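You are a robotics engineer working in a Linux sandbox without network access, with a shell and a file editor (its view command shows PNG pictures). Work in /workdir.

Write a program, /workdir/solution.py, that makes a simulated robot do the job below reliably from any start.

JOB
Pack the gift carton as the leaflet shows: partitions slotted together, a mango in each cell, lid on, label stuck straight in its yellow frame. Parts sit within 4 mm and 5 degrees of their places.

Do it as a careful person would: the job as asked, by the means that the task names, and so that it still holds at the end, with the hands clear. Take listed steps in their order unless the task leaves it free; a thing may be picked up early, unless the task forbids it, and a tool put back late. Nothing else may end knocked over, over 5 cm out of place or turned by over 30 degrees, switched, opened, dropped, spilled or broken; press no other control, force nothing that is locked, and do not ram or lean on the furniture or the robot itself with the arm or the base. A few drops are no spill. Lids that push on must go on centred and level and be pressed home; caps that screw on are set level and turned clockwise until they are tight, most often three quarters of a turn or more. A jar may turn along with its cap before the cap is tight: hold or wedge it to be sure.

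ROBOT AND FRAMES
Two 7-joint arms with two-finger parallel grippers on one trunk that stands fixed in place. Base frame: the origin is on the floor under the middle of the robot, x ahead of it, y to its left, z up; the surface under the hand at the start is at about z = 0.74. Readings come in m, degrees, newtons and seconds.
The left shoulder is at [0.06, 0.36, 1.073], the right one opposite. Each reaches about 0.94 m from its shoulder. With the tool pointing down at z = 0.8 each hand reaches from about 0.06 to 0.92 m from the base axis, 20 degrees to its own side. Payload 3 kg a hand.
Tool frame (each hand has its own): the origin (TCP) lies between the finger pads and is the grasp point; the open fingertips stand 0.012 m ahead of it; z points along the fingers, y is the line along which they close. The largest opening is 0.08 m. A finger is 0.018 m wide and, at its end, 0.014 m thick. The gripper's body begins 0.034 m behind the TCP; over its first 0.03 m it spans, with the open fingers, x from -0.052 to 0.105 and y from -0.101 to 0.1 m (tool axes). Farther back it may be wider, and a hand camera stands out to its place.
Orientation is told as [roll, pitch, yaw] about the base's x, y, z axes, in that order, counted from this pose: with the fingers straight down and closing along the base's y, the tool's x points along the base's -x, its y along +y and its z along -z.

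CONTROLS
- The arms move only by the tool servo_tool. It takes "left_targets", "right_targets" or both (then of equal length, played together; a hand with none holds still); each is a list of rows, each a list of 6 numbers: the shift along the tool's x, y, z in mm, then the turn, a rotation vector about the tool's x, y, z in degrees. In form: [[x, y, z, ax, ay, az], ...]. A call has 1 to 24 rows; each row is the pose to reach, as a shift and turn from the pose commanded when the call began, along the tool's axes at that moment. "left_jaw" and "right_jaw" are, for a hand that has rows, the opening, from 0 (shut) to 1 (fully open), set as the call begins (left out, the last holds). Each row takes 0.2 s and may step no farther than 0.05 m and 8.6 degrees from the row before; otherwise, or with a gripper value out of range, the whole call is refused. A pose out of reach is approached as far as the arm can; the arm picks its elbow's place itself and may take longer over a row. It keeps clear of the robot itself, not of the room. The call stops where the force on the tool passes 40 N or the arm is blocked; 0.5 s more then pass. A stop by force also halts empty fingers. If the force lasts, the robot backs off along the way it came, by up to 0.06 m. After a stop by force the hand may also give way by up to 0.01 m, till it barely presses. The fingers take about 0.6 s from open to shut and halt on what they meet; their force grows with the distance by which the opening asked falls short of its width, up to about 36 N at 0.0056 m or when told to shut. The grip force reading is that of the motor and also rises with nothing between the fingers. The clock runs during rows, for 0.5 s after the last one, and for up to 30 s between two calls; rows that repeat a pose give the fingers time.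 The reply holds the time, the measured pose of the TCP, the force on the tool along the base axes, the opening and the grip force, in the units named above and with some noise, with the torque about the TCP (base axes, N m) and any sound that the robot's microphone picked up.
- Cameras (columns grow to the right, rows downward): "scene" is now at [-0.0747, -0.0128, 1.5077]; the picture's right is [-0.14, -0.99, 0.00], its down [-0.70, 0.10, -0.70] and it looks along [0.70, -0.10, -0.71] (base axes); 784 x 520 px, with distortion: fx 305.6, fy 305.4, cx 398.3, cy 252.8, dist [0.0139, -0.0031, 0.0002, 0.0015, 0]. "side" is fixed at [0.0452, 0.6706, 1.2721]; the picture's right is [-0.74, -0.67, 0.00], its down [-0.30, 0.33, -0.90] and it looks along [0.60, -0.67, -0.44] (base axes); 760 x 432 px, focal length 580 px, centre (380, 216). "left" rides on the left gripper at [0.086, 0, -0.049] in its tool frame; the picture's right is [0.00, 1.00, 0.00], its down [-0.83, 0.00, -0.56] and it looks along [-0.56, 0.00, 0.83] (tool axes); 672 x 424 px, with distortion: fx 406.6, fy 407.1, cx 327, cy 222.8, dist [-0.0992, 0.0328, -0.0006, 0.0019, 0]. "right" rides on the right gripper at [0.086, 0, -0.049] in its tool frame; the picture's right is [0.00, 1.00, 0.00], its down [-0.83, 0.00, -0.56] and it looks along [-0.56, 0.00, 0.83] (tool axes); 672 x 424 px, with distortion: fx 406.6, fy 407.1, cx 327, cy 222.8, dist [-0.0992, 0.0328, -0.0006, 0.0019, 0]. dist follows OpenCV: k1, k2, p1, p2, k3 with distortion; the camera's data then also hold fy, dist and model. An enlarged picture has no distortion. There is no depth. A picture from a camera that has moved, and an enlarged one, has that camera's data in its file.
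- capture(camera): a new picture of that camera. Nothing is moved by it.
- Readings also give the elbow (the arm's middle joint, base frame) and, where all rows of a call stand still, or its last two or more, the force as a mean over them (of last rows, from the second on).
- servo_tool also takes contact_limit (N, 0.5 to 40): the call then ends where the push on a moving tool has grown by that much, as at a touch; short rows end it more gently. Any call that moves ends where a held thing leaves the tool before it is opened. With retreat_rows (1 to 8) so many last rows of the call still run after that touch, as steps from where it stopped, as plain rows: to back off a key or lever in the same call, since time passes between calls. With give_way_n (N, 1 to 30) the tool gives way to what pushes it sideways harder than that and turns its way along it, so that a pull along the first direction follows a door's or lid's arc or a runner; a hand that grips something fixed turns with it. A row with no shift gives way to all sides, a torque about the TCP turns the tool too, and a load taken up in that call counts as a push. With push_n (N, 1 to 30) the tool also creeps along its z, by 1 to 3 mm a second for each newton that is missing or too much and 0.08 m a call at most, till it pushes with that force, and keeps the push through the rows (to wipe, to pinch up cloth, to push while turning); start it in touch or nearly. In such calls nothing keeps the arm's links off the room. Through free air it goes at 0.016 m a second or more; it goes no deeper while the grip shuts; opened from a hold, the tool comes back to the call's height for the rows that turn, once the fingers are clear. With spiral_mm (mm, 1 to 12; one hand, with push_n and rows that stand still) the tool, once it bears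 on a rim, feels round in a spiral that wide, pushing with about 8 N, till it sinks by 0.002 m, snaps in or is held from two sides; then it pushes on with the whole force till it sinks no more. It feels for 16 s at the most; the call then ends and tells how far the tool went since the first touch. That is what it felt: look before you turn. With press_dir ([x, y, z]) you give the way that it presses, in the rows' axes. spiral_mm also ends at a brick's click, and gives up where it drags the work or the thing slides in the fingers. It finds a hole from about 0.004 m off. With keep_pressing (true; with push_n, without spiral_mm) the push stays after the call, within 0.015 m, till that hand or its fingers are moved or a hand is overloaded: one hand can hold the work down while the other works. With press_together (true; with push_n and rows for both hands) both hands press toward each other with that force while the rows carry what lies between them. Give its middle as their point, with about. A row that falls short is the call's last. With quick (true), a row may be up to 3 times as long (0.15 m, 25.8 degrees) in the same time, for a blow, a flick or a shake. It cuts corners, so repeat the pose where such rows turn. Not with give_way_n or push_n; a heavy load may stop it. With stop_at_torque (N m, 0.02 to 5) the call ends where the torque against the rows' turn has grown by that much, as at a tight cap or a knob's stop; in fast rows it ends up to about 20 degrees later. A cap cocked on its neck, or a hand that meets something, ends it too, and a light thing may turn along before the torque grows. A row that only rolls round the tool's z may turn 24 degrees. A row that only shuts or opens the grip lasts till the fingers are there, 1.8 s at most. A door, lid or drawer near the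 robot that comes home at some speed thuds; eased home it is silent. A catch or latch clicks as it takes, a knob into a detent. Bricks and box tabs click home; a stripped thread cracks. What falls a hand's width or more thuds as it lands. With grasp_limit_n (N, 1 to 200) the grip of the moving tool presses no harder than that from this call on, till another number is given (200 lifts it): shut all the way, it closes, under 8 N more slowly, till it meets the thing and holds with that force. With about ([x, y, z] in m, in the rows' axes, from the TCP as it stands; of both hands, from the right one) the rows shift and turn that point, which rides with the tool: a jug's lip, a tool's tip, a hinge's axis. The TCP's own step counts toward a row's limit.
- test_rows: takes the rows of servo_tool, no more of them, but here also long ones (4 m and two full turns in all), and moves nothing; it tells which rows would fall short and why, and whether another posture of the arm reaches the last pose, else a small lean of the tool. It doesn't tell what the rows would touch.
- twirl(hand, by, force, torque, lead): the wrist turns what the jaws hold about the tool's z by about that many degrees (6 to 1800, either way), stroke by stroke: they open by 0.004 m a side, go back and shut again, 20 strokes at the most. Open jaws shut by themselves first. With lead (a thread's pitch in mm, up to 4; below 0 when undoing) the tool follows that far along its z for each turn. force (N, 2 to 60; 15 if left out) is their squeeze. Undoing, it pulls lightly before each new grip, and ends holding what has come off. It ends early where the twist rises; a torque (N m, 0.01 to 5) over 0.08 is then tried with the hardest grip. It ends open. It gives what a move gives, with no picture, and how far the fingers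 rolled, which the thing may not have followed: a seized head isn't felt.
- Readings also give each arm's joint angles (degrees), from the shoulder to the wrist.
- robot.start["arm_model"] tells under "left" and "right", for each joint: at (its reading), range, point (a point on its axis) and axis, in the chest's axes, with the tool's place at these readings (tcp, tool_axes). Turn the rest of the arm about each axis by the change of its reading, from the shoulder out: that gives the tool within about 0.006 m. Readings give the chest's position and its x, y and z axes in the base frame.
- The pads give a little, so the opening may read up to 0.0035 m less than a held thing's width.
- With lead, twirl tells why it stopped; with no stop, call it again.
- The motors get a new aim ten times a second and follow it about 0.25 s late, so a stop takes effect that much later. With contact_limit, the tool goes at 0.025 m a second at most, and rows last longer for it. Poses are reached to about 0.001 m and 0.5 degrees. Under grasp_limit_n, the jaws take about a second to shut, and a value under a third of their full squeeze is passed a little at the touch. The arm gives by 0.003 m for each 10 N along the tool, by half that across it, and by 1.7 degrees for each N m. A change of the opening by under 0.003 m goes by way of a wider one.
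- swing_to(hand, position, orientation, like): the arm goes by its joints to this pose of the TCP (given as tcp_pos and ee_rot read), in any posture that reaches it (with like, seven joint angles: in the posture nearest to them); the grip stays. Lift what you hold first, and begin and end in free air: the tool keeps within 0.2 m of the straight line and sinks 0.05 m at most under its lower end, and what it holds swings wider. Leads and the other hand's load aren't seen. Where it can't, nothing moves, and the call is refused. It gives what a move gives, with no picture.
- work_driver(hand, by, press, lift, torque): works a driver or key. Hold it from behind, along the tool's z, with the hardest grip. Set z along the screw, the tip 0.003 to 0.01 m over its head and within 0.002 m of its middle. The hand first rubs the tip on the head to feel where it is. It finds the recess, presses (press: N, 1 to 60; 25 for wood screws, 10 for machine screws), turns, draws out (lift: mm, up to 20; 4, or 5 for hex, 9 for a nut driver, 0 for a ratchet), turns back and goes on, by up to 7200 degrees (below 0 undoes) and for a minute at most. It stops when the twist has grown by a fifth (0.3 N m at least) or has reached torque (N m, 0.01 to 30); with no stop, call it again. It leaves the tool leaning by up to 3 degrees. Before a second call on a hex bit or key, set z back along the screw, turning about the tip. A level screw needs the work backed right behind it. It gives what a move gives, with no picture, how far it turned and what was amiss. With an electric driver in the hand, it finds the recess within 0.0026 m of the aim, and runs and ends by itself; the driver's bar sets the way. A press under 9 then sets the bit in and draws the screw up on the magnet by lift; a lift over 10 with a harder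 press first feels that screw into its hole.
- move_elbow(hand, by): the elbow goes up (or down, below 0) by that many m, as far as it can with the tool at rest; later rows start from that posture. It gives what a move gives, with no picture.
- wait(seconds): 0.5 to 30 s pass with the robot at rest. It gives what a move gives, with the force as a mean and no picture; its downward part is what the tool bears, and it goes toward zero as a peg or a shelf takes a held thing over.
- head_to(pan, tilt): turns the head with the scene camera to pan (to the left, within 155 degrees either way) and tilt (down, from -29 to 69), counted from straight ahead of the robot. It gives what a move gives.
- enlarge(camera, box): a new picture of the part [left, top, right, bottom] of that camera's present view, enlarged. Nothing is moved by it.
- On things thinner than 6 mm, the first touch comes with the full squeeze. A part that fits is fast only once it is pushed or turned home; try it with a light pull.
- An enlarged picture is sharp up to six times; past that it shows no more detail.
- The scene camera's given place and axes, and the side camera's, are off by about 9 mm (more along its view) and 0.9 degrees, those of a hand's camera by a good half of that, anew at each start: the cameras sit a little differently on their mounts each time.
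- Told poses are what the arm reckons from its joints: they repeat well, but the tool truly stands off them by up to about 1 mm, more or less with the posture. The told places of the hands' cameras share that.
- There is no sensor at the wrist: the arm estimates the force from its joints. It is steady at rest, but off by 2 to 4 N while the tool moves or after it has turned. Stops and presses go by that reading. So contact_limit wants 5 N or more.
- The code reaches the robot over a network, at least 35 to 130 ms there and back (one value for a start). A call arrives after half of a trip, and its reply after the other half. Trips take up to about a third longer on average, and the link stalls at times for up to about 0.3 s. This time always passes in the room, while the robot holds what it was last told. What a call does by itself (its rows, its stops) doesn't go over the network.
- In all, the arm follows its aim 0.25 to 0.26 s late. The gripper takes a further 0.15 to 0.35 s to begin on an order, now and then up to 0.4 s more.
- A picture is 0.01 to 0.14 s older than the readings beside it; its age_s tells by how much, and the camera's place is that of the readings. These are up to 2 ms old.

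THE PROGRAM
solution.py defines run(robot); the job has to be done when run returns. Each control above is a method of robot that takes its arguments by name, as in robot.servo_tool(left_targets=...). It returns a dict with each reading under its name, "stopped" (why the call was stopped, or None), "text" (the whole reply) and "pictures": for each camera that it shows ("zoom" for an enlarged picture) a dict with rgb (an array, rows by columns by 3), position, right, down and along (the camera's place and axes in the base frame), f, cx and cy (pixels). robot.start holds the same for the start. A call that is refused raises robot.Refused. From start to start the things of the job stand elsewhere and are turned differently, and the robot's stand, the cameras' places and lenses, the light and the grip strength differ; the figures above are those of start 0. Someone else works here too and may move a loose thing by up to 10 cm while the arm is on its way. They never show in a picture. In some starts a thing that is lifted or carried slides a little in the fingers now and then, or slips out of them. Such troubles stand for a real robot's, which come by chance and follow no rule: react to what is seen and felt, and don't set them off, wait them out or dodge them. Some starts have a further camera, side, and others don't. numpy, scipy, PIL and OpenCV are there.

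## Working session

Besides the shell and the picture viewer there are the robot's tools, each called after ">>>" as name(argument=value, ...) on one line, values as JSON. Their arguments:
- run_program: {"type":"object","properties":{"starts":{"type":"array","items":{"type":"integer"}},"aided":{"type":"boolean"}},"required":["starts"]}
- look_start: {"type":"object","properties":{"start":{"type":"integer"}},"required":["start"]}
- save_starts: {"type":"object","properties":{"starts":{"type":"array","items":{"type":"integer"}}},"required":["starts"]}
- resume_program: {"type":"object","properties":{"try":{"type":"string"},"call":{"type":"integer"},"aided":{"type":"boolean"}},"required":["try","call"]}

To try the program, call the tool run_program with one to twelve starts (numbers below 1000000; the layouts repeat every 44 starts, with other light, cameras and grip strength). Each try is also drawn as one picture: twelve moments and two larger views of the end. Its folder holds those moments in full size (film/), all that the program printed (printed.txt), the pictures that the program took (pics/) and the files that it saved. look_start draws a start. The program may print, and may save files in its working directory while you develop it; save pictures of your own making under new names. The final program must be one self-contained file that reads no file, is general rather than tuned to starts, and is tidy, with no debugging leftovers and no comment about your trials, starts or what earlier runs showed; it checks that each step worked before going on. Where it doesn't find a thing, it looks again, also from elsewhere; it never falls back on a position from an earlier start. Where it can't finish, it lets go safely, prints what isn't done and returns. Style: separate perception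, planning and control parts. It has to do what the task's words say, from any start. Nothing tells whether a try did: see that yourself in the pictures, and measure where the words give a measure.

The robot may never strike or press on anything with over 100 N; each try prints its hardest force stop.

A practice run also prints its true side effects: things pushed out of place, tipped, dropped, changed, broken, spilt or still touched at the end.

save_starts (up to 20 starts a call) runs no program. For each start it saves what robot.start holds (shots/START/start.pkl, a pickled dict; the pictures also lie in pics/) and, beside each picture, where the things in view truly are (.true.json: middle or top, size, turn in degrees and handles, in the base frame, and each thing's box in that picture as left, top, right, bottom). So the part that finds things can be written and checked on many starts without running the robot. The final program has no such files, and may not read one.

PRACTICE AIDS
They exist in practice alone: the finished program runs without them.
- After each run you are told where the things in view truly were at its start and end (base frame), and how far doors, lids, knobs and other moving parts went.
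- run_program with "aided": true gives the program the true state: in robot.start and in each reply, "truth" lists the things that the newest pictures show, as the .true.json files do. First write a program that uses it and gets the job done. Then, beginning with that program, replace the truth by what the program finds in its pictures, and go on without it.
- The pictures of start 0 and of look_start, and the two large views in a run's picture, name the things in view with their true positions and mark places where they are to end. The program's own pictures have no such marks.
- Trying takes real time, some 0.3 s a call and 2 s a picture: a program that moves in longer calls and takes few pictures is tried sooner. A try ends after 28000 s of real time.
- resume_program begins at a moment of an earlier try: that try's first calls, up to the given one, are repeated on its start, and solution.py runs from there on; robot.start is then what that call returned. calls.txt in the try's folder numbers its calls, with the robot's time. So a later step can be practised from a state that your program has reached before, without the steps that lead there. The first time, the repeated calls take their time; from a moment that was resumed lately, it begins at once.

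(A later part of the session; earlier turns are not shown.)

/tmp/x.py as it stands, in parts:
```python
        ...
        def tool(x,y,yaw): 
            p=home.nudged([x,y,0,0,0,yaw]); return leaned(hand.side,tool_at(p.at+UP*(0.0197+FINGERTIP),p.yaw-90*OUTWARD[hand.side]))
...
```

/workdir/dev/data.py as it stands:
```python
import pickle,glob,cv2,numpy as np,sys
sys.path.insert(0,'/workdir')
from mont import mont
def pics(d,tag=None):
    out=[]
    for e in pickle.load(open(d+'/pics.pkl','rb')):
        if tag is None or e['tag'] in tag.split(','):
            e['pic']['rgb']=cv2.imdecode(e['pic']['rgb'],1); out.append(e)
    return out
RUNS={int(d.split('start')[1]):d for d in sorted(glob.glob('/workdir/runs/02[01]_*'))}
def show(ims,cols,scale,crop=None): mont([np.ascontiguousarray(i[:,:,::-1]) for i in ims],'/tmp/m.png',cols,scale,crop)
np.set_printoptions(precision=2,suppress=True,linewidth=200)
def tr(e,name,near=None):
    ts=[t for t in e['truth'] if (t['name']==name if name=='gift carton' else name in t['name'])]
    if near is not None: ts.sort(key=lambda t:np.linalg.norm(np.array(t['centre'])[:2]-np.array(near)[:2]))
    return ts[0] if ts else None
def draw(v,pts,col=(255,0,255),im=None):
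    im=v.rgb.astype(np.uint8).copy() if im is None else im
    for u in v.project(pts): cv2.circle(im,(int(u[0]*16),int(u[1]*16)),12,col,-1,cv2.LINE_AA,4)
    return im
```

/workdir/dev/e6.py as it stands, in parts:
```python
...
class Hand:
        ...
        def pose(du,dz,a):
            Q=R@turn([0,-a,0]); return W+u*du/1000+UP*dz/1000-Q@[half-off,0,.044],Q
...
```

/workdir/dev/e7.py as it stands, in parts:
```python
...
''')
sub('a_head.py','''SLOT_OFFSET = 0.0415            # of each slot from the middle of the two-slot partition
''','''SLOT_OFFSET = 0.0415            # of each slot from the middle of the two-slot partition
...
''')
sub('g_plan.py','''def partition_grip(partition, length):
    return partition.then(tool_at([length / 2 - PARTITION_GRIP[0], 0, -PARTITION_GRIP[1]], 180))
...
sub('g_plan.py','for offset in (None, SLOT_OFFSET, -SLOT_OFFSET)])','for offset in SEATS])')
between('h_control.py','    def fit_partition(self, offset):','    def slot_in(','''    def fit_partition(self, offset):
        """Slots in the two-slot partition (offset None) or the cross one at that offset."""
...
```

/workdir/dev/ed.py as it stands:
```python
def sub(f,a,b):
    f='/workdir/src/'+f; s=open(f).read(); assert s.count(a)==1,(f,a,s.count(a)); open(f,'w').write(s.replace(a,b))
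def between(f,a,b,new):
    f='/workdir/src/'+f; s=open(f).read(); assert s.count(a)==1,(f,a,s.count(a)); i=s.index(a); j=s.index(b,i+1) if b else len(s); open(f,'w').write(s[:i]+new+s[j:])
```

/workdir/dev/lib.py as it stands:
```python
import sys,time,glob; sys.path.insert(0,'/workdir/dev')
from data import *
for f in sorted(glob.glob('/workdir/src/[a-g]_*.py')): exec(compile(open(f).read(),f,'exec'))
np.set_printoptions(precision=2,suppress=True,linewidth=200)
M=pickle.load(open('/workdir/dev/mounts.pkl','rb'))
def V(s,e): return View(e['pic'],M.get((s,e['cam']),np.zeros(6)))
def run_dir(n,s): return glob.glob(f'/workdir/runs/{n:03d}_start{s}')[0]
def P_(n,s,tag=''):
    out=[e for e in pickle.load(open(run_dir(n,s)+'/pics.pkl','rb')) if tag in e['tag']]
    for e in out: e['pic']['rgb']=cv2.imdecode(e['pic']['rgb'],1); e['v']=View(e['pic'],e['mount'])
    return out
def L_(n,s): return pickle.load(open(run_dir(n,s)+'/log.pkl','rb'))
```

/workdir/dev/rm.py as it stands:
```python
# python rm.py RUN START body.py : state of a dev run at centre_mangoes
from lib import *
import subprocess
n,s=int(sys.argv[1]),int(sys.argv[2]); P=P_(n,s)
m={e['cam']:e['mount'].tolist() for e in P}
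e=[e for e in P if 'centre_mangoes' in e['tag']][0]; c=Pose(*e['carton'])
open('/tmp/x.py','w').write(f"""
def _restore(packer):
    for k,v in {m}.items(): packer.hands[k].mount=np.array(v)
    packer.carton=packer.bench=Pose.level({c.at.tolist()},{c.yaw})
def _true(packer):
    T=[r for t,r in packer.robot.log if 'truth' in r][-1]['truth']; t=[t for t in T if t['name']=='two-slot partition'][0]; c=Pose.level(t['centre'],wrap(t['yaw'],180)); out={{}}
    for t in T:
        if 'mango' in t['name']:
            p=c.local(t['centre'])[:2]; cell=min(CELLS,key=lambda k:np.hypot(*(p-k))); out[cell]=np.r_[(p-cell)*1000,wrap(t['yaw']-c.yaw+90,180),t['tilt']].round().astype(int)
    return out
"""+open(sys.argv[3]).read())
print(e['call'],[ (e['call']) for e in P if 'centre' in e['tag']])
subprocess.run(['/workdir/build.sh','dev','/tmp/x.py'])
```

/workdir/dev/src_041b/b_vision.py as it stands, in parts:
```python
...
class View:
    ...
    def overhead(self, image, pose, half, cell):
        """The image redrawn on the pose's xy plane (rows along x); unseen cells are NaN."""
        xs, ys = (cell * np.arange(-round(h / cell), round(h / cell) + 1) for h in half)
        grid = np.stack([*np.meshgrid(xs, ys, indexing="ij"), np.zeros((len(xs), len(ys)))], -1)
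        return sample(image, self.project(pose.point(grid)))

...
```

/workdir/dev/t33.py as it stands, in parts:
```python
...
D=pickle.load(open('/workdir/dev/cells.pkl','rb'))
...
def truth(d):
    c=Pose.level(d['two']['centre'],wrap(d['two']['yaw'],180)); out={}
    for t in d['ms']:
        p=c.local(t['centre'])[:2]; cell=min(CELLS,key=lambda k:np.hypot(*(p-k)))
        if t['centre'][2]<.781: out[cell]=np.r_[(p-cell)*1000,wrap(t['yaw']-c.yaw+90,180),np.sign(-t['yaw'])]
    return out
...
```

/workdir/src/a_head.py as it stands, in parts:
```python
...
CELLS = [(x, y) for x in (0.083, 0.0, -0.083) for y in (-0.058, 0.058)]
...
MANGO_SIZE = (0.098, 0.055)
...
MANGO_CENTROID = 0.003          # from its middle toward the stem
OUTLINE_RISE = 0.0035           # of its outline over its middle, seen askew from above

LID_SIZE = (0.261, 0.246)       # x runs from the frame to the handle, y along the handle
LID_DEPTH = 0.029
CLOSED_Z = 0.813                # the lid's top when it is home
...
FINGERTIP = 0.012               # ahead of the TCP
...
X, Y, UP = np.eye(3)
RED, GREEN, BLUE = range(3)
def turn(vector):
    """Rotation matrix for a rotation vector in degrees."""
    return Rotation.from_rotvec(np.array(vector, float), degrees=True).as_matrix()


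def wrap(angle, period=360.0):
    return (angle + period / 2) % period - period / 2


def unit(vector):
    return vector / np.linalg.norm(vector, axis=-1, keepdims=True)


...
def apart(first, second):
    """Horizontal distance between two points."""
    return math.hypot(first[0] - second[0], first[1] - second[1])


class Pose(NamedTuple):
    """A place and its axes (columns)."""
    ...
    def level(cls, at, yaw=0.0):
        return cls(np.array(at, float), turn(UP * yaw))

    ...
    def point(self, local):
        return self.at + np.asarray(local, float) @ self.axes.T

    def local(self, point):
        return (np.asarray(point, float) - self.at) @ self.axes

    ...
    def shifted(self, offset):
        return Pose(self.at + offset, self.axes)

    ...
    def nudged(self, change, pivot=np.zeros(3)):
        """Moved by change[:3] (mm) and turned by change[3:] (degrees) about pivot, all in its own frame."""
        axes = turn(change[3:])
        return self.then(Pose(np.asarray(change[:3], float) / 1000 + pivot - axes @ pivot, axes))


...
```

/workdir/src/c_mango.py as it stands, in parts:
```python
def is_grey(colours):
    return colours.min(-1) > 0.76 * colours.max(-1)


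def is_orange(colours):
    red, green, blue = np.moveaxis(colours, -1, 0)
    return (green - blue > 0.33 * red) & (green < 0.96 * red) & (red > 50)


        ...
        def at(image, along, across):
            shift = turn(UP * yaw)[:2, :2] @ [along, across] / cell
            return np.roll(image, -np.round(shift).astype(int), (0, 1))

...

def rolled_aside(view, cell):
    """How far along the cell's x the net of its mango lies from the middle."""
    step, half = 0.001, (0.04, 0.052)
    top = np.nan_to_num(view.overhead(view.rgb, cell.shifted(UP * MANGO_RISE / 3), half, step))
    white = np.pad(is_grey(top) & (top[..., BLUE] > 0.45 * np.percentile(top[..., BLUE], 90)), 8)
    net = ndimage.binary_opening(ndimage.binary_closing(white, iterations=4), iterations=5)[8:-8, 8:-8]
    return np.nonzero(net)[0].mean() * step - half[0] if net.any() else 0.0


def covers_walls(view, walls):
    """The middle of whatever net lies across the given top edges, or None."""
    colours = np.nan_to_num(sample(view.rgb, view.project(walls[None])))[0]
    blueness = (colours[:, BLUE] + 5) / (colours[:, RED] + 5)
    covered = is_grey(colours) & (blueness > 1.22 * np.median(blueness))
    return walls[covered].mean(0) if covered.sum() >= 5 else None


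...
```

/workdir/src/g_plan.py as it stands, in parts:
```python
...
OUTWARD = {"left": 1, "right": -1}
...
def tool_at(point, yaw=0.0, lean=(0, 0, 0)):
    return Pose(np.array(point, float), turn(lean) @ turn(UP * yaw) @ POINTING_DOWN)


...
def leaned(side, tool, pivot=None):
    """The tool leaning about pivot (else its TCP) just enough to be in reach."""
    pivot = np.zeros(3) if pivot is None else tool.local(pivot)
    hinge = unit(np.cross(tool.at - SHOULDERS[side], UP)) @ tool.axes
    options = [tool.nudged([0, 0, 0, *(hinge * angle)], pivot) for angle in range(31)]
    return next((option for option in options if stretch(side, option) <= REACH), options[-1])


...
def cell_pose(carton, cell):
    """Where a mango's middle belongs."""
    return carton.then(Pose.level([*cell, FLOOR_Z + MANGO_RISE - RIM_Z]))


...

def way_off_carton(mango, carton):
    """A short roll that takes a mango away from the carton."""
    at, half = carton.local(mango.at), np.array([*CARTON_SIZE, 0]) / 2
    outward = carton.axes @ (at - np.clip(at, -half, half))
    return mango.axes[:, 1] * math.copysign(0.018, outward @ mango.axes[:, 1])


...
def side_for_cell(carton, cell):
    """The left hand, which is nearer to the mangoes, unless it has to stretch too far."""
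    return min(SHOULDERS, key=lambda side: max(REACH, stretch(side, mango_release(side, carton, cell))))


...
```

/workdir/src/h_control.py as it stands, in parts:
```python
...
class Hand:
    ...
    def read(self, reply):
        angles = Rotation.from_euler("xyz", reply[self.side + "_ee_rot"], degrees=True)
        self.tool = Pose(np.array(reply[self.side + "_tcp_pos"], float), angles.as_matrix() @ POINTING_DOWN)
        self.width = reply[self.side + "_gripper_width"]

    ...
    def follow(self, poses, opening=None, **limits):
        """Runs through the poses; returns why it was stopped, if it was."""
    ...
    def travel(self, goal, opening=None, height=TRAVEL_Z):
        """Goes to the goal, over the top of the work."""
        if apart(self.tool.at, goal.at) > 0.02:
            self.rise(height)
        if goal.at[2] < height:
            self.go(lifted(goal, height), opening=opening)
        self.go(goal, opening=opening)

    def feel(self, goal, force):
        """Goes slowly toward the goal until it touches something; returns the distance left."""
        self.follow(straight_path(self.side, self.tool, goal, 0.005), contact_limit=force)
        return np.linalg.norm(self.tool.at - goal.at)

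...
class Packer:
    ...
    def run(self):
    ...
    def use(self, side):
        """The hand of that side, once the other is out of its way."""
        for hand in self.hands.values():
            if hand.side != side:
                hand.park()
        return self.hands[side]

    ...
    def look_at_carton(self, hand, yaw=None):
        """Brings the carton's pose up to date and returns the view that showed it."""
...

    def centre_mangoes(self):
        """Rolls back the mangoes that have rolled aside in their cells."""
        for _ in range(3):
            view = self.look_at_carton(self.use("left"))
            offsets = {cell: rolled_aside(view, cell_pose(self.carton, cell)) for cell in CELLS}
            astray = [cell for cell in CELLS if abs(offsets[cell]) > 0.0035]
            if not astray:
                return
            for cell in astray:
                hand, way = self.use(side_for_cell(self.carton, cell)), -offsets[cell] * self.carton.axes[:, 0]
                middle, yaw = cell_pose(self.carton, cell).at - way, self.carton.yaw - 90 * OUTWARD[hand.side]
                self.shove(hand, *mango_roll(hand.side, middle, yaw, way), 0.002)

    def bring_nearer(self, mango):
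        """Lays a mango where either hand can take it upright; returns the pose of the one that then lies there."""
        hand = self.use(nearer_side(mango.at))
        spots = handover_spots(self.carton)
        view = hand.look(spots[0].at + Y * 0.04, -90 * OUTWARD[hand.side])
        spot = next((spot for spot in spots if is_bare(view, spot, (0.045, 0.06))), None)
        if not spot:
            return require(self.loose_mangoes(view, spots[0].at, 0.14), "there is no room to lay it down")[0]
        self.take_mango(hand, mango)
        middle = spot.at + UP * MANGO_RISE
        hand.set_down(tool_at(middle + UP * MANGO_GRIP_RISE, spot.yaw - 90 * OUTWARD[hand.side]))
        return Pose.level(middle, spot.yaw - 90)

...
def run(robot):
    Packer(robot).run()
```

```bash
cd /workdir/dev; cp -r ../src src_057b; cat > e9.py <<'EOF'
from ed import *
sub('a_head.py', '''OUTLINE_RISE = 0.0035           # of its outline over its middle, seen askew from above
''', '''OUTLINE_RISE = 0.0035           # of its outline over its middle, seen askew from above
# Hoops that span its net, x toward the stem: middle (x, y, z in mm), radius (mm) and slant
NET_HOOPS = ((-28.5, -1.2, 4.4, 20.9, 0.08), (-0.3, -0.5, 3.3, 28.1, 0.0), (24.8, -0.8, 5.5, 26.6, 0.07))
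''')
between('c_mango.py', 'def rolled_aside(', 'def covers_walls(', '''def trace_net(view, plane):
    """Points (x, y) of the plane through which the net in the cell below or round it is seen; None if there is none."""
    def disc(size):
        return cv2.getStructuringElement(cv2.MORPH_ELLIPSE, (size, size))

    step, half, pad = 0.0005, (0.04, 0.058), 16
    top = np.nan_to_num(view.overhead(view.rgb, plane, half, step))
    white = np.pad(is_grey(top) & (top[..., BLUE] > 0.45 * np.percentile(top[..., BLUE], 90)), pad).astype(np.uint8)
    net = cv2.morphologyEx(cv2.morphologyEx(white, cv2.MORPH_CLOSE, disc(15)), cv2.MORPH_OPEN, disc(21))
    pieces, count = ndimage.label(net[pad:-pad, pad:-pad])
    return np.argwhere(pieces == np.argmax(np.bincount(pieces.ravel())[1:]) + 1) * step - half if count else None


def locate_packed_mango(view, cell):
    """How the mango lies off its place, in the cell's frame, from how far its net reaches all round; or None."""
    plane = cell.shifted(UP * 0.008)
    net = trace_net(view, plane)
    if net is None:
        return None
    ways = np.array([turn(UP * angle)[:2, 0] for angle in range(0, 360, 10)]).T
    seen = (net @ ways).max(0)
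    hoops = np.array([[x + slant * radius * math.cos(angle), y + radius * math.cos(angle), z + radius * math.sin(angle)]
                      for x, y, z, radius, slant in NET_HOOPS for angle in np.linspace(0, math.pi, 19)]) / 1000
    eye = plane.local(view.camera.at)

    def misses(guess, stem):
        x, y, yaw, swell = guess
        sights = plane.local(cell.nudged([x, y, 0, 0, 0, yaw + stem]).point(hoops)) - eye
        return 1000 * (((eye - sights * eye[2] / sights[:, 2:])[:, :2] @ ways).max(0) - seen) + swell

    fit = min((least_squares(misses, np.zeros(4), loss="soft_l1", f_scale=0.7, args=(stem,)) for stem in (90, -90)),
              key=lambda fit: fit.cost)
    return Pose.level([*fit.x[:2] / 1000, 0], fit.x[2]) if fit.cost < 60 else None


''')
sub('g_plan.py', '''def way_off_carton(''', '''def lies_astray(miss):
    """Whether a packed mango was seen too far off its place."""
    return bool(miss) and (np.linalg.norm(miss.at) > 0.0028 or abs(miss.yaw) > 3.5)


def mango_nudge(side, cell, miss):
    """(opening, tool poses) for half-open fingertips that bear on a packed mango's flanks and bring it to its place.

    They slip a little on the net, so they go on past the place.
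    """
    x, y, _ = 1000 * miss.at
    opening = np.clip(2 * (0.023 - abs(miss.at[0])), 0.02, 0.036)
    rise = math.sqrt(0.0267 ** 2 - (opening / 2) ** 2) + FINGERTIP
    places = [cell.nudged([along, across, 0, 0, 0, yaw]) for along, across, yaw in np.linspace(
        [x, y, 0.7 * miss.yaw], [np.clip(-0.6 * x, -3, 3), -0.3 * y - np.clip(y, -1.5, 1.5), -0.3 * miss.yaw], 9)]
    return opening, [leaned(side, tool_at(place.at + UP * rise, place.yaw - 90 * OUTWARD[side])) for place in places]


def way_off_carton(''')
between('h_control.py', '    def centre_mangoes(', '    def bring_nearer(', '''    def centre_mangoes(self):
        """Each hand looks over the row of cells on its side; a mango that lies off its place is moved there."""
        for side in ("right", "left"):
            cells = [cell for cell in CELLS if cell[1] * OUTWARD[side] > 0]
            for _ in range(5):
                view = self.look_at_carton(self.use(side))
                misses = {cell: locate_packed_mango(view, cell_pose(self.carton, cell)) for cell in cells}
                cells = [cell for cell in cells if lies_astray(misses[cell])]
                if not cells:
                    break
                for cell in cells:
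                    self.nudge_mango(self.use(side_for_cell(self.carton, cell)), cell, misses[cell])

    def nudge_mango(self, hand, cell, miss):
        opening, (first, *rest) = mango_nudge(hand.side, cell_pose(self.carton, cell), miss)
        hand.travel(first.shifted(UP * 0.04), opening=opening)
        hand.feel(first.shifted(-UP * 0.008), 6)
        hand.follow([pose.shifted(UP * (hand.tool.at[2] - first.at[2])) for pose in rest], push_n=5)
        hand.rise()

''')
EOF
python e9.py; cat > t36.py <<'EOF'
from t33 import *
rows=[]; t0=time.time()
for d in D:
    for cell,t in truth(d).items():
        if (cell[1]>0)!=(d['cam']=='left'): continue
        m=locate_packed_mango(d['v'],cell_pose(d['c'],cell)); rows.append((*t[:3],*((*m.at[:2]*1000,m.yaw) if m else [np.nan]*3),d['s'],*cell))
A=np.array(rows); E=A[:,3:6]-A[:,:3]; print(len(A),(time.time()-t0)/len(A),np.isnan(E[:,0]).sum(),np.sqrt(np.nanmean(E**2,0)),np.nanpercentile(abs(E),99,axis=0))
print(A[np.isnan(E[:,0])]); print(A[np.hypot(E[:,0],E[:,1])>3])
bad=(np.hypot(A[:,0],A[:,1])>4)|(abs(A[:,2])>5); fl=(np.hypot(A[:,3],A[:,4])>2.8)|(abs(A[:,5])>3.5); print('bad',bad.sum(),'missed',(bad&~fl).sum(),'flagged',fl.sum()); print(A[bad&~fl])
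EOF
python t36.py
cat > r_cen.py <<'EOF'
def _watch_m(packer):
    global mango_nudge
    N=mango_nudge
    def mango_nudge(side,cell,miss):
        k=min(CELLS,key=lambda k:apart(cell_pose(packer.carton,k).at,cell.at))
        print(k,side,(miss.at[:2]*1000).round(1),round(miss.yaw,1),'true',_true(packer).get(k)); return N(side,cell,miss)
def _main(packer):
    _restore(packer); _watch_m(packer); packer.centre_mangoes(); print(*_true(packer).values())
EOF
python rm.py 57 153 r_cen.py
```

```text
326 0.030397600191502484 0 [0.99 1.2  4.27] [2.42 4.69 4.49]
[]
[[  6.    -4.     2.     7.    -8.61   6.34  53.    -0.08   0.06]
 [ -1.    -2.     3.     0.52  -5.4    3.82  53.    -0.08   0.06]
 [ -1.     0.     2.    -0.21  -5.61  -1.6   63.    -0.08  -0.06]
 [  6.     2.     2.     7.34  -3.21   5.13  76.    -0.08   0.06]
 [  6.     2.     1.     7.03  -2.92   1.82  76.    -0.08   0.06]
 [  5.   -16.    46.    -1.71 -13.24 -27.03  76.     0.    -0.06]
 [  7.    -0.     2.     5.55   2.78   0.41  53.    -0.08   0.06]
 [  0.    -1.     0.     0.13  -4.52  -0.55  53.    -0.08  -0.06]
 [ -1.     1.     2.    -0.46  -2.27   1.14  60.    -0.08   0.06]
 [ -1.     1.     2.    -0.34  -2.43   1.38  60.    -0.08   0.06]
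 [ -2.     2.     5.    -0.59  -0.84   0.15  60.     0.08  -0.06]
 [ -1.    -0.     3.     0.03  -4.29   0.88  67.    -0.08  -0.06]
 [ -1.    -0.     3.     0.18  -4.06   0.83  67.    -0.08  -0.06]
 [ -0.97   1.03   7.    -0.01  -3.69  10.53  72.     0.     0.06]
 [ -0.97   1.03   7.    -0.01  -3.57  10.61  72.     0.     0.06]]
bad 62 missed 0 flagged 125
[]
2061 solution.py
286 [286, 307]
```

```bash
cd /workdir/dev; cat > t37.py <<'EOF'
from t33 import *
ims=[]
for d in D:
    for cell,t in truth(d).items():
        if (cell[1]>0)!=(d['cam']=='left'): continue
        c=cell_pose(d['c'],cell); m=locate_packed_mango(d['v'],c); e=m.at[:2]*1000-t[:2]
        if abs(e[1])>2.8 or (len(ims)%6==5 and np.hypot(*e)<1):
            pl=c.shifted(UP*.008); im=np.nan_to_num(d['v'].overhead(d['v'].rgb,pl,(.04,.058),.0005)).astype(np.uint8).copy()
            net=np.zeros(im.shape[:2],np.uint8); p=np.round((trace_net(d['v'],pl)+(.04,.058))/.0005).astype(int); net[p[:,0],p[:,1]]=1
            cv2.drawContours(im,cv2.findContours(net,0,1)[0],-1,(0,0,255),1); cv2.putText(im,f"{d['s']} {d['cam'][0]} {e[1]:.1f} st{t[3]:.0f}",(2,14),0,.45,(0,255,0),1); ims.append(im)
show(ims[:18],6,1)
EOF
python t37.py
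```

```text
(no output)
```

View /tmp/m.png

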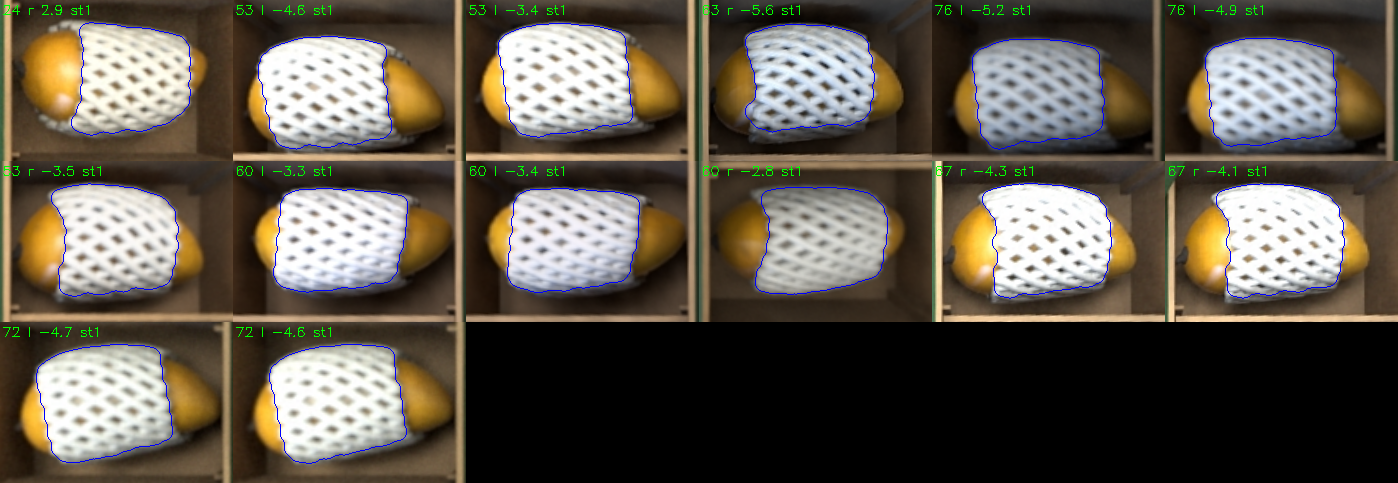

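```bash
cd /workdir/dev; cat > t38.py <<'EOF'
from t33 import *
WAYS=np.array([turn(UP*a)[:2,0] for a in range(0,360,10)]).T
TIPW=np.array([turn(UP*a)[:2,0] for a in (50,70,90,110,130,230,250,270,290,310)]).T
def disc(size): return cv2.getStructuringElement(cv2.MORPH_ELLIPSE, (size, size))
def tips(view,plane):
    step,half=.0005,(.04,.064)
    top=np.nan_to_num(view.overhead(view.rgb,plane,half,step)); r,g,b=np.moveaxis(top,-1,0)
    m=cv2.morphologyEx((is_orange(top)&(b<.33*r)).astype(np.uint8),cv2.MORPH_OPEN,disc(9))
    p=np.argwhere(m)*step-half
    return (p@TIPW).max(0) if len(p) else np.zeros(10)
S=[]
for d in D:
    for cell,t in truth(d).items():
        if (cell[1]>0)==(d['cam']=='left') and abs(t[2])<25:
            c=cell_pose(d['c'],cell); pl=c.shifted(UP*.008); S.append((d['v'],c,t,(trace_net(d['v'],pl)@WAYS).max(0),tips(d['v'],pl),d['s']))
a=np.linspace(0,np.pi,19)
def rings(p): return np.vstack([np.stack([s+k*r*np.cos(a),c+r*np.cos(a),z+r*np.sin(a)],1) for s,c,z,r,k in np.reshape(p,(-1,5))])/1000
def reach(view,cell,pts,x,y,yaw,stem,W):
    eye=cell.local(view.camera.at); q=Pose.level([x/1000,y/1000,0],yaw-90*stem).point(pts)
    q=eye+(q-eye)*((.008-eye[2])/(q[:,2:]-eye[2])); return (q[:,:2]@W).max(0)
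ball=unit(np.array([[np.cos(u)*np.cos(v),np.sin(u)*np.cos(v),np.sin(v)] for u in np.linspace(0,2*np.pi,24,endpoint=False) for v in np.linspace(-.5,1.5,9)]))
def balls(p): return np.vstack([np.array([s,c,z])+r*ball for s,c,z,r in np.reshape(p,(-1,4))])/1000
f=least_squares(lambda p:np.concatenate([(reach(v,c,balls(p),*t,TIPW)-tp)*1000 for v,c,t,_,tp,_ in S[::2]]),[-38,0,0,11,30,0,0,19],loss='soft_l1')
print(f.x,np.std(f.fun),np.percentile(abs(f.fun),[50,90,99]))
B=balls(f.x); N=rings(NET_HOOPS)
for w in (0,.5,1,2):
    rows=[]
    for v,c,t,net,tp,s in S:
        fs=[least_squares(lambda k:np.r_[(reach(v,c,N,*k[:3],stem,WAYS)-net)*1000+k[3],w*((reach(v,c,B,*k[:3],stem,TIPW)-tp)*1000+k[3])],np.zeros(4),loss='soft_l1',f_scale=.7) for stem in (1,-1)]
        b=int(fs[1].cost<fs[0].cost); right=int(t[3]<0); rows.append(((1,-1)[b]==t[3],*(fs[b].x[:3]-t[:3]),fs[b].cost,*(fs[right].x[:3]-t[:3]),fs[1-right].cost-fs[right].cost))
    A=np.array(rows); print(w,'stem ok',A[:,0].mean(),'rms',np.sqrt((A[:,1:4]**2).mean(0)),'max',abs(A[:,1:5]).max(0),'known stem',np.sqrt((A[:,5:8]**2).mean(0)),abs(A[:,5:8]).max(0),'margin',np.percentile(A[:,8],[0,1,10]))
EOF
python t38.py
```

```text
[-34.41  -6.87  -2.56  13.23  24.17  -3.4    2.02  24.06] 2.4625363690641016 [ 0.89  2.63 10.44]
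0 stem ok 1.0 rms [0.92 1.19 1.38] max [ 2.49  5.61  5.32 41.59] known stem [0.92 1.19 1.38] [2.49 5.61 5.32] margin [ 6.27 12.81 22.55]
0.5 stem ok 1.0 rms [0.93 1.08 1.33] max [ 2.51  5.01  5.24 53.36] known stem [0.93 1.08 1.33] [2.51 5.01 5.24] margin [ 1.09 10.86 31.11]
1 stem ok 0.9969040247678018 rms [0.93 1.01 1.3 ] max [ 2.53  4.86  6.3  88.07] known stem [0.94 1.   1.31] [2.53 4.74 6.3 ] margin [-4.04  5.65 38.6 ]
2 stem ok 0.978328173374613 rms [0.9  1.   1.42] max [  2.58   5.26   8.71 161.09] known stem [0.95 0.92 1.4 ] [2.76 4.11 8.62] margin [-18.14  -8.6   50.03]
```

```bash
cd /workdir/dev; cat > t39.py <<'EOF'
from t33 import *
rows=[]
for d in D:
    c2=Pose.level(d['two']['centre'],wrap(d['two']['yaw'],180))
    for t in d['ms']:
        p=c2.local(t['centre'])[:2]; cell=min(CELLS,key=lambda k:np.hypot(*(p-k)))
        if t['centre'][2]>.781 or (cell[1]>0)!=(d['cam']=='left'): continue
        c=cell_pose(d['c'],cell); m=locate_packed_mango(d['v'],c); e=(m.at[:2]-(p-cell))*1000; e2=(m.at-c.local(t['centre']))[:2]*1000
        rows.append((d['s'],*cell,*e,*e2,t['tilt'],t['centre'][2]*1000,*d['c'].local(d['two']['centre'])[:2]*1000,*np.multiply(t.get('size',[0,0,0]),1000),t['yaw']))
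A=np.array(rows); print(A[abs(A[:,4])>2.8]); print(A[abs(A[:,4])<.3][:8]); print(D[0]['ms'][0]); print(np.corrcoef(A[:,4],A[:,7])[0,1])
EOF
python t39.py
```

```text
[[ 24.     0.    -0.06  -0.25   2.92  -0.32   2.43   7.   776.     0.07   0.49  98.    55.    52.   -91.  ]
 [ 53.    -0.08   0.06   1.    -4.61  -0.53  -4.62 164.   777.     1.6    0.12  98.    55.    52.   -88.  ]
 [ 53.    -0.08   0.06   1.52  -3.4   -0.16  -3.4  173.   776.     1.76   0.11  98.    55.    52.   -87.  ]
 [ 63.    -0.08  -0.06   0.79  -5.61   0.18  -3.3  164.   777.     0.64  -2.36  98.    55.    52.   -88.  ]
 [ 76.    -0.08   0.06   1.34  -5.21  -0.23  -5.69 173.   776.     1.42   0.29  98.    55.    52.   -88.  ]
 [ 76.    -0.08   0.06   1.03  -4.92  -0.61  -5.09 173.   776.     1.5   -0.01  98.    55.    52.   -89.  ]
 [ 53.    -0.08  -0.06   0.13  -3.52  -0.54  -4.27 173.   776.     0.8    0.56  98.    55.    52.   -90.  ]
 [ 60.    -0.08   0.06   0.54  -3.27  -0.    -2.27  50.   778.     0.61  -0.9   98.    55.    52.   -88.  ]
 [ 60.    -0.08   0.06   0.66  -3.43   0.14  -2.36  50.   778.     0.58  -0.97  98.    55.    52.   -88.  ]
 [ 60.     0.08  -0.06   1.41  -2.84   2.25  -1.44  90.   779.    -0.86  -1.43  98.    55.    52.   -85.  ]
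 [ 67.    -0.08  -0.06   1.03  -4.29   0.55  -2.96 173.   776.     0.48  -1.34  98.    55.    52.   -87.  ]
 [ 67.    -0.08  -0.06   1.18  -4.06   0.73  -2.78 173.   776.     0.43  -1.25  98.    55.    52.   -87.  ]
 [ 72.     0.     0.06   0.96  -4.72   1.19  -3.96 173.   776.     0.11  -0.75  98.    55.    52.   -82.  ]
 [ 72.     0.     0.06   0.96  -4.6    1.34  -3.48 173.   776.    -0.07  -1.12  98.    55.    52.   -82.  ]]
[[ 27.     0.08   0.06   0.08  -0.18   0.64   0.14  16.   777.    -0.45  -0.47  98.    55.    52.   -95.  ]
 [ 27.     0.     0.06  -0.06   0.14   0.5    0.62   7.   776.    -0.45  -0.47  98.    55.    52.   -91.  ]
 [ 27.     0.08   0.06   0.01  -0.19   0.56   0.17  16.   777.    -0.44  -0.51  98.    55.    52.   -95.  ]
 [ 27.     0.     0.06  -0.04   0.21   0.5    0.72   7.   776.    -0.44  -0.51  98.    55.    52.   -91.  ]
 [ 29.     0.08   0.06  -0.83   0.11  -0.94   0.07  16.   777.    -0.17   0.45  98.    55.    52.   -90.  ]
 [ 29.     0.     0.06   0.2    0.12   0.08  -0.33  16.   777.    -0.17   0.45  98.    55.    52.   -91.  ]
 [ 29.     0.08   0.06  -0.79   0.15  -0.97   0.1   16.   777.    -0.08   0.43  98.    55.    52.   -90.  ]
 [ 30.     0.     0.06  -0.6    0.3   -0.18   0.25  16.   777.    -0.17   0.04  98.    55.    52.   -93.  ]]
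{'name': 'gift mango', 'centre': [0.778, -0.018, 0.777], 'size': [0.098, 0.055, 0.052], 'yaw': -91.0, 'tilt': 16, 'foot_top_z': [0.743, 0.81]}
-0.6936693973235114
```

```bash
cd /workdir/dev; cat > t40.py <<'EOF'
src=open('t38.py').read(); exec(src[:src.index('S=[]')])
S=[]
for d in D:
    c2=Pose.level(d['two']['centre'],wrap(d['two']['yaw'],180))
    for t in d['ms']:
        p=c2.local(t['centre'])[:2]; cell=min(CELLS,key=lambda k:np.hypot(*(p-k))); yaw=wrap(t['yaw']-c2.yaw+90,180)
        if t['centre'][2]>.781 or (cell[1]>0)!=(d['cam']=='left') or abs(yaw)>25: continue
        c=cell_pose(d['c'],cell); pl=c.shifted(UP*.008); xy=c.local(t['centre'])[:2]*1000
        S.append((d['v'],c,np.r_[xy,yaw,np.sign(-t['yaw'])],(trace_net(d['v'],pl)@WAYS).max(0),tips(d['v'],pl),t['tilt']))
exec(src[src.index('a=np.linspace'):src.index('f=least_squares')])
f=least_squares(lambda p:np.concatenate([(reach(v,c,balls([p[0],0,p[1],p[2],p[3],0,p[4],p[5]]),*t,TIPW)-tp)*1000 for v,c,t,_,tp,_ in S[::2]]),[-38,0,11,30,0,19],loss='soft_l1')
p=f.x; print(p,np.percentile(abs(f.fun),[50,90,99])); B=balls([p[0],0,p[1],p[2],p[3],0,p[4],p[5]]); N=rings(NET_HOOPS)
R=f.fun.reshape(-1,10); print(np.median(R,0),np.percentile(abs(R),90,axis=0))
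for w,prior in ((0,9),(.7,.3),(1,.2),(1.5,.2),(1.5,.1)):
    rows=[]
    for v,c,t,net,tp,s in S:
        def res(k,stem):
            T=turn(Y*k[4]).T
            return np.r_[(reach(v,c,N@T,*k[:3],stem,WAYS)-net)*1000+k[3],w*((reach(v,c,B@T,*k[:3],stem,TIPW)-tp)*1000+k[3]),prior*k[4]]
        fs=[least_squares(res,np.zeros(5),loss='soft_l1',f_scale=.7,args=(stem,)) for stem in (1,-1)]
        b=int(fs[1].cost<fs[0].cost); rows.append(((1,-1)[b]==t[3],*(fs[b].x[:3]-t[:3]),fs[b].cost,s))
    A=np.array(rows); u=A[:,5]>30; print(w,prior,'stem ok',A[:,0].mean().round(3),'rms',np.sqrt((A[:,1:4]**2).mean(0)),'max',abs(A[:,1:5]).max(0),'flipped',u.sum(),A[u,1:4].mean(0),A[u,1:4].std(0))
EOF
python t40.py
```

```text
[-25.58  -4.45  21.37  27.88   2.28  20.55] [2.23 5.16 9.86]
[ 5.48  2.47 -0.56 -2.88 -2.73 -2.87 -1.41  0.48  1.02  1.35] [7.47 4.92 3.4  4.75 4.91 5.03 3.77 3.01 3.2  3.47]
0 9 stem ok 1.0 rms [1.09 1.34 1.38] max [ 3.63  5.7   5.32 41.58] flipped 19 [ 0.12 -2.05  0.11] [1.27 2.49 2.83]
0.7 0.3 stem ok 1.0 rms [1.15 1.23 1.35] max [ 3.81  4.56  5.47 71.09] flipped 19 [ 0.18 -1.22 -0.16] [1.34 2.05 2.35]
1 0.2 stem ok 1.0 rms [1.18 1.21 1.44] max [ 3.9   4.18  6.7  94.39] flipped 19 [ 0.23 -0.88 -0.57] [1.38 1.89 2.63]
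1.5 0.2 stem ok 1.0 rms [1.25 1.24 1.58] max [  4.05   4.51   7.44 129.49] flipped 19 [ 0.3  -0.69 -0.88] [1.45 1.8  2.93]
1.5 0.1 stem ok 1.0 rms [1.25 1.25 1.65] max [  4.04   4.62  11.76 128.38] flipped 19 [ 0.31 -0.68 -1.08] [1.45 1.8  3.48]
```

```bash
cd /workdir/dev; cat > t41.py <<'EOF'
from lib import *
n=int(sys.argv[1])
for s in map(int,sys.argv[2].split(',')):
    L=L_(n,s); fin=[r for t,r in L if 'truth' in r and 'close_lid' in t] or [[r for t,r in L if 'truth' in r][-1]]
    T=[r for t,r in L if 'truth' in r and 'centre_mangoes' in t][-1]['truth']
    t=[t for t in T if t['name']=='two-slot partition'][0]; c=Pose.level(t['centre'],wrap(t['yaw'],180)); out={}
    for t in T:
        if 'mango' in t['name']:
            p=c.local(t['centre'])[:2]; cell=min(CELLS,key=lambda k:np.hypot(*(p-k))); out[cell]=np.r_[(p-cell)*1000,wrap(t['yaw']-c.yaw+90,180),t['tilt']].round().astype(int).tolist()
    print(s,*[out.get(k) for k in CELLS],'nudges',sum(t.endswith('nudge_mango/feel') for t,r in L),'t',round(L[-1][1]['t']))
EOF
python t41.py 57 153,154,155,156,157,158,159,161,162
```

```text
153 [0, -8, -5, 16] [4, -3, -2, 16] [1, 0, 0, 7] [0, -3, -1, 16] [0, 0, -1, 16] [4, -8, -16, 16] nudges 0 t 648
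154 [1, 2, 2, 16] [1, 0, -1, 16] [-1, -1, -2, 16] [-1, 0, 0, 7] [-1, -2, -2, 16] [0, 0, -1, 16] nudges 0 t 627
155 [0, -4, -1, 16] [-1, -3, 0, 16] [-2, -1, 1, 16] [0, -1, -2, 16] [0, 1, 0, 16] [0, 2, 2, 7] nudges 0 t 967
156 [4, 3, -1, 16] [0, 2, 0, 16] [-1, 0, 0, 7] [0, -3, -2, 16] [-1, 0, -1, 16] [2, 1, -1, 16] nudges 0 t 572
157 [0, -2, 0, 16] [-1, -2, -2, 16] [-1, -1, 1, 16] [-1, 1, 0, 7] [-1, -2, -2, 16] [-1, -1, -1, 16] nudges 0 t 517
158 [1, 1, 1, 16] [6, 7, -3, 16] [0, 0, 0, 7] [0, -1, -1, 16] [0, 0, -1, 16] [1, 0, 0, 16] nudges 0 t 657
159 [0, 0, 1, 16] [1, 1, -2, 16] [2, 0, -3, 16] [0, 0, 0, 7] [1, -1, -2, 16] [2, -1, -2, 16] nudges 0 t 527
161 [2, 5, 0, 16] [0, 0, 0, 16] [-1, 1, 0, 7] [0, 0, -2, 16] [0, 0, -2, 16] [1, 1, -2, 16] nudges 0 t 524
162 [0, -1, 0, 16] [-1, -1, 1, 16] [-1, 0, 0, 7] [-1, 0, -1, 16] [-1, -3, -2, 16] [-2, -4, -1, 16] nudges 0 t 597
```

>>> resume_program(try="057_start153", call=286, aided=true)

```text
start 153: the program ran to its end; ended at 642 s after 89 calls; force stops 0; side effects: none; picture: runs/060_start153/film.png
truly, at the start (base frame, m): two-slot partition middle [0.695, 0.105, 0.774], turned 0.0 degrees; one-slot partition middle [0.695, 0.14, 0.774], turned 0.0 degrees; one-slot partition middle [0.695, 0.175, 0.774], turned 0.0 degrees; gift mango middle [0.585, 0.245, 0.773], turned 2.0 degrees; gift mango middle [0.586, 0.344, 0.773], turned 175.0 degrees; gift mango middle [0.7, 0.252, 0.772], turned -4.0 degrees; gift mango middle [0.703, 0.335, 0.773], turned 1.0 degrees; gift mango middle [0.821, 0.254, 0.773], turned -178.0 degrees; gift mango middle [0.82, 0.335, 0.773], turned -4.0 degrees; carton lid middle [0.567, -0.373, 0.774], turned -131.0 degrees; class label middle [0.847, -0.36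, 0.808], turned -90.0 degrees; gift carton middle [0.695, -0.06, 0.779], turned -90.0 degrees; gift carton board middle [0.695, -0.06, 0.774], turned -90.0 degrees; gift carton leaflet middle [0.985, -0.06, 0.873], turned -90.0 degrees; folded orange t-shirt middle [0.694, 0.557, 0.769], turned -89.0 degrees; folded orange t-shirt middle [0.688, 0.563, 0.75], turned -91.0 degrees
truly, at the end (base frame, m): two-slot partition middle [0.694, -0.06, 0.778], turned 0.0 degrees; one-slot partition middle [0.736, -0.059, 0.778], turned -90.0 degrees; one-slot partition middle [0.652, -0.06, 0.778], turned -90.0 degrees; gift mango middle [0.777, -0.122, 0.776], turned -89.0 degrees; gift mango middle [0.779, -0.002, 0.777], turned -90.0 degrees; gift mango middle [0.695, -0.117, 0.776], turned -90.0 degrees; gift mango middle [0.693, -0.002, 0.777], turned -89.0 degrees; gift mango middle [0.61, 0.0, 0.777], turned -88.0 degrees; gift mango middle [0.611, -0.118, 0.777], turned -91.0 degrees; carton lid middle [0.567, -0.373, 0.774], turned -131.0 degrees; class label middle [0.847, -0.36, 0.808], turned -90.0 degrees; gift carton middle [0.694, -0.059, 0.779], turned -90.0 degrees; gift carton board middle [0.695, -0.06, 0.774], turned -90.0 degrees; gift carton leaflet middle [0.985, -0.06, 0.873], turned -90.0 degrees
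(0.083, -0.058) right [ 5.5 -6.1] -1.5 true [ 6 -7 -5  7]
(0.083, -0.058) right [-1.9 -3.2] 1.3 true [-1 -4 -2  7]
(0.083, -0.058) right [-1.  -3.4] 1.8 true [-1 -4 -1  7]
(0.083, -0.058) right [-0.7 -3.8] 5.0 true [ 0 -4  1  7]
(0.083, -0.058) right [-0.9 -3.6] 3.8 true [ 0 -4  0  7]
(0.083, 0.058) right [ 9.1 -0.1] -0.6 true [11 -1 -2  7]
(0.0, 0.058) left [-0.1 -3.7] -1.2 true [ 0 -3 -1 16]
(-0.083, 0.058) left [ 5.3 -8.4] -13.7 true [  5  -7 -16  16]
(0.083, 0.058) right [ 2.5 -2.9] -2.5 true [ 4 -3 -3 16]
(-0.083, 0.058) left [-0.6  0.8] 3.9 true [-2  2  3 16]
(0.083, 0.058) right [ 1.1 -1.3] 4.0 true [ 2 -1  4 16]
[ 0 -4  1  7] [ 2  0  0 16] [1 1 0 7] [-1  0  1 16] [-1  2  2 16] [ 0  0 -1 16]
```

```bash
cd /workdir/dev; cat > t42.py <<'EOF'
from lib import *
n,s=int(sys.argv[1]),int(sys.argv[2]); L=L_(n,s); c=None
for i,(tag,r) in enumerate(L):
    if 'truth' in r:
        t=[t for t in r['truth'] if t['name']=='two-slot partition']
        if t: c=Pose.level(t[0]['centre'],wrap(t[0]['yaw'],180))
    if tag.endswith('nudge_mango/feel') or tag.endswith('nudge_mango'):
        side='left' if r['left_tcp_pos'][2]<.85 else 'right'; p=c.local(r[side+'_tcp_pos']); cell=min(CELLS,key=lambda k:np.hypot(*(p[:2]-k)))
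        m=min([t for t in r['truth'] if 'mango' in t['name']],key=lambda t:apart(t['centre'],r[side+'_tcp_pos']))
        print(i,tag[-8:],side[0],cell,((p[:2]-cell)*1000).round(1),'z',r[side+'_tcp_pos'][2],r[side+'_ee_rot'],r[side+'_ft_force'],r[side+'_gripper_width'],'m',((c.local(m['centre'])[:2]-cell)*1000).round(),m['yaw'],m['tilt'],str(r['stopped'])[:20])
EOF
python t42.py 60 153
```

```text
7 ngo/feel r (0.083, -0.058) [ 6.5 -6.1] z 0.8078 [0.1, -0.1, 89.0] [-1.3, 0.1, 1.5] 0.035 m [ 7. -7.] -95.0 6 stopped in row 11 (r
8 ge_mango r (0.083, -0.058) [-2.5  0.8] z 0.8061 [-0.2, 0.0, 89.9] [1.8, -2.3, 4.6] 0.035 m [-1. -4.] -92.0 7 None
14 ngo/feel r (0.083, -0.058) [-2.5 -4.1] z 0.8095 [0.2, -0.2, 90.9] [1.3, 1.3, 3.4] 0.0358 m [-1. -4.] -92.0 7 stopped in row 10 (r
15 ge_mango r (0.083, -0.058) [1.  1.5] z 0.8073 [-0.2, -0.1, 89.3] [-1.4, 0.1, 2.9] 0.036 m [ 1. -5.] -91.0 7 None
21 ngo/feel r (0.083, -0.058) [-1.2 -4.7] z 0.8091 [-0.1, -0.2, 90.8] [-1.7, -2.4, -0.7] 0.0358 m [-1. -4.] -91.0 7 stopped in row 10 (r
22 ge_mango r (0.083, -0.058) [0.5 1.3] z 0.8057 [0.1, 0.3, 89.8] [-1.5, -4.2, 6.1] 0.0364 m [ 1. -4.] -88.0 6 None
28 ngo/feel r (0.083, -0.058) [-0.4 -5. ] z 0.8085 [0.1, -0.1, 93.4] [0.3, 2.3, 0.3] 0.0359 m [ 0. -4.] -89.0 7 stopped in row 11 (r
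29 ge_mango r (0.083, -0.058) [0.  0.5] z 0.8059 [-0.3, 0.0, 88.4] [0.9, -1.7, 4.5] 0.0362 m [-1. -4.] -90.0 6 None
35 ngo/feel r (0.083, -0.058) [ 0.2 -3.8] z 0.8071 [0.1, -0.1, 92.4] [2.7, 0.4, -0.3] 0.0361 m [ 0. -5.] -90.0 6 stopped in row 11 (r
36 ge_mango r (0.083, -0.058) [0.9 0.2] z 0.8061 [-0.1, 0.1, 88.5] [0.7, -2.4, 4.8] 0.036 m [ 1. -5.] -88.0 6 None
46 ngo/feel r (0.083, 0.058) [9.1 2.2] z 0.813 [-7.1, -3.5, 89.8] [-1.7, 1.6, 0.2] 0.0286 m [11. -1.] -92.0 7 stopped in row 10 (r
47 ge_mango r (0.083, 0.058) [-0.9  1.5] z 0.81 [-4.9, -2.1, 90.5] [-0.3, -1.5, 4.3] 0.0288 m [ 7. -2.] -92.0 10 None
53 ngo/feel l (0.0, 0.058) [ 1.2 -1.6] z 0.807 [0.3, 0.1, -90.7] [1.5, -0.4, -0.3] 0.0359 m [ 0. -4.] -92.0 16 stopped in row 11 (l
54 ge_mango l (0.0, 0.058) [1.1 2.9] z 0.8057 [0.0, -0.5, -89.7] [2.5, -1.9, 4.2] 0.036 m [ 0. -0.] -90.0 15 None
58 ngo/feel l (-0.083, 0.058) [ 5.7 -6.2] z 0.8075 [-0.1, 0.1, -99.4] [-0.2, -1.7, -0.2] 0.0358 m [ 4. -7.] -102.0 16 stopped in row 11 (l
59 ge_mango l (-0.083, 0.058) [-1.2  4.2] z 0.8055 [0.3, -0.3, -85.9] [1.1, -1.7, 4.9] 0.0361 m [-2.  2.] -88.0 16 None
67 ngo/feel r (0.083, 0.058) [ 2.6 -0.8] z 0.8087 [-5.3, -2.9, 88.6] [-0.5, -3.4, 2.5] 0.0356 m [ 4. -3.] -93.0 16 stopped in row 10 (r
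68 ge_mango r (0.083, 0.058) [-0.7  5.4] z 0.8067 [-4.7, -1.9, 90.9] [3.5, 0.1, 3.6] 0.0358 m [ 2. -1.] -86.0 16 None
74 ngo/feel l (-0.083, 0.058) [-0.5  2.9] z 0.8074 [0.0, 0.0, -87.1] [0.3, 1.1, 1.0] 0.0359 m [-2.  2.] -87.0 16 stopped in row 11 (l
75 ge_mango l (-0.083, 0.058) [0.6 1.3] z 0.806 [0.2, 0.0, -90.8] [-0.8, 0.5, 3.9] 0.0361 m [-1.  1.] -88.0 16 None
83 ngo/feel r (0.083, 0.058) [0.7 0.5] z 0.8078 [-4.2, -2.0, 93.0] [0.9, 0.5, -0.6] 0.0356 m [ 2. -1.] -86.0 16 stopped in row 10 (r
84 ge_mango r (0.083, 0.058) [0.8 3.8] z 0.8064 [-4.6, -2.1, 88.9] [-0.1, -0.1, 3.5] 0.0358 m [2. 1.] -90.0 18 None
```

```bash
cd /workdir/dev; cat > e10.py <<'EOF'
from ed import *
between('g_plan.py','def mango_nudge(','def way_off_carton(','''def overshoot(miss, last):
    """How far (mm, mm, degrees) to go on past a mango's place, since the fingers slip on its net.

    It grows from the last one wherever the mango has stayed on the same side.
    """
    more = -np.array([600 * miss.at[0], 300 * miss.at[1] + np.clip(1000 * miss.at[1], -1.5, 1.5), 0.3 * miss.yaw])
    most = np.array([4, 10, 8])
    return np.clip(more + last * (more * last > 0), -most, most)


def mango_nudge(side, cell, miss, beyond):
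    """(opening, tool poses) for half-open fingertips that bear on a packed mango's flanks and move it."""
    opening = np.clip(2 * (0.023 - abs(miss.at[0])), 0.02, 0.036)
    rise = math.sqrt((MANGO_SIZE[1] ** 2 - opening ** 2) / 4) + FINGERTIP
    places = [cell.nudged([x, y, 0, 0, 0, yaw])
              for x, y, yaw in np.linspace([*1000 * miss.at[:2], 0.7 * miss.yaw], beyond, 9)]
    return opening, [leaned(side, tool_at(place.at + UP * rise, place.yaw - 90 * OUTWARD[side])) for place in places]


''')
between('h_control.py', '    def centre_mangoes(', '    def bring_nearer(', '''    def centre_mangoes(self):
        """Each hand looks over the row of cells on its side; a mango that lies off its place is moved there."""
        for side in ("right", "left"):
            beyond = {cell: np.zeros(3) for cell in CELLS if cell[1] * OUTWARD[side] > 0}
            for _ in range(5):
                view = self.look_at_carton(self.use(side))
                misses = {cell: locate_packed_mango(view, cell_pose(self.carton, cell)) for cell in beyond}
                beyond = {cell: overshoot(miss, beyond[cell]) for cell, miss in misses.items() if lies_astray(miss)}
                if not beyond:
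                    break
                for cell in beyond:
                    self.nudge_mango(cell, misses[cell], beyond[cell])

    def nudge_mango(self, cell, miss, beyond):
        hand = self.use(side_for_cell(self.carton, cell))
        opening, (first, *rest) = mango_nudge(hand.side, cell_pose(self.carton, cell), miss, beyond)
        hand.travel(first.shifted(UP * 0.04), opening=opening)
        hand.feel(first.shifted(-UP * 0.008), 6)
        hand.follow([pose.shifted(UP * (hand.tool.at[2] - first.at[2])) for pose in rest], push_n=6)
        hand.rise()

''')
EOF
python e10.py
cat > x_all.py <<'EOF'
def _true(packer):
    T=[r for t,r in packer.robot.log if 'truth' in r][-1]['truth']; t=[t for t in T if t['name']=='two-slot partition'][0]; c=Pose.level(t['centre'],wrap(t['yaw'],180)); out={}
    for t in T:
        if 'mango' in t['name']:
            p=c.local(t['centre'])[:2]; cell=min(CELLS,key=lambda k:np.hypot(*(p-k))); out[cell]=np.r_[(p-cell)*1000,wrap(t['yaw']-c.yaw+90,180)].round().astype(int)
    return out
def _watch(packer):
    global locate_landed_label, locate_held_label
    L, H = locate_landed_label, locate_held_label
    def locate_landed_label(*a):
        m = L(*a); print(m and (*(m.at[:2]*1000).round(1).tolist(), round(m.yaw, 1)), end=' '); return m
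    def locate_held_label(*a):
        p = H(*a); print('pinch', a[2].end, a[2].skew, p and np.round([p.free*1000, p.aside*1000, p.skew], 1)); return p
    N, C = packer.nudge_mango, packer.centre_mangoes
    def nudge(cell, miss, beyond):
        print(CELLS.index(cell), np.round([*miss.at[:2]*1000, miss.yaw]).astype(int), _true(packer).get(cell), end='; '); N(cell, miss, beyond)
    def centre():
        C(); print('END', *_true(packer).values())
    packer.nudge_mango, packer.centre_mangoes = nudge, centre
def _main(packer):
    _watch(packer); packer.run()
EOF
cd ..; ./build.sh dev dev/x_all.py
```

```text
2071 solution.py
```

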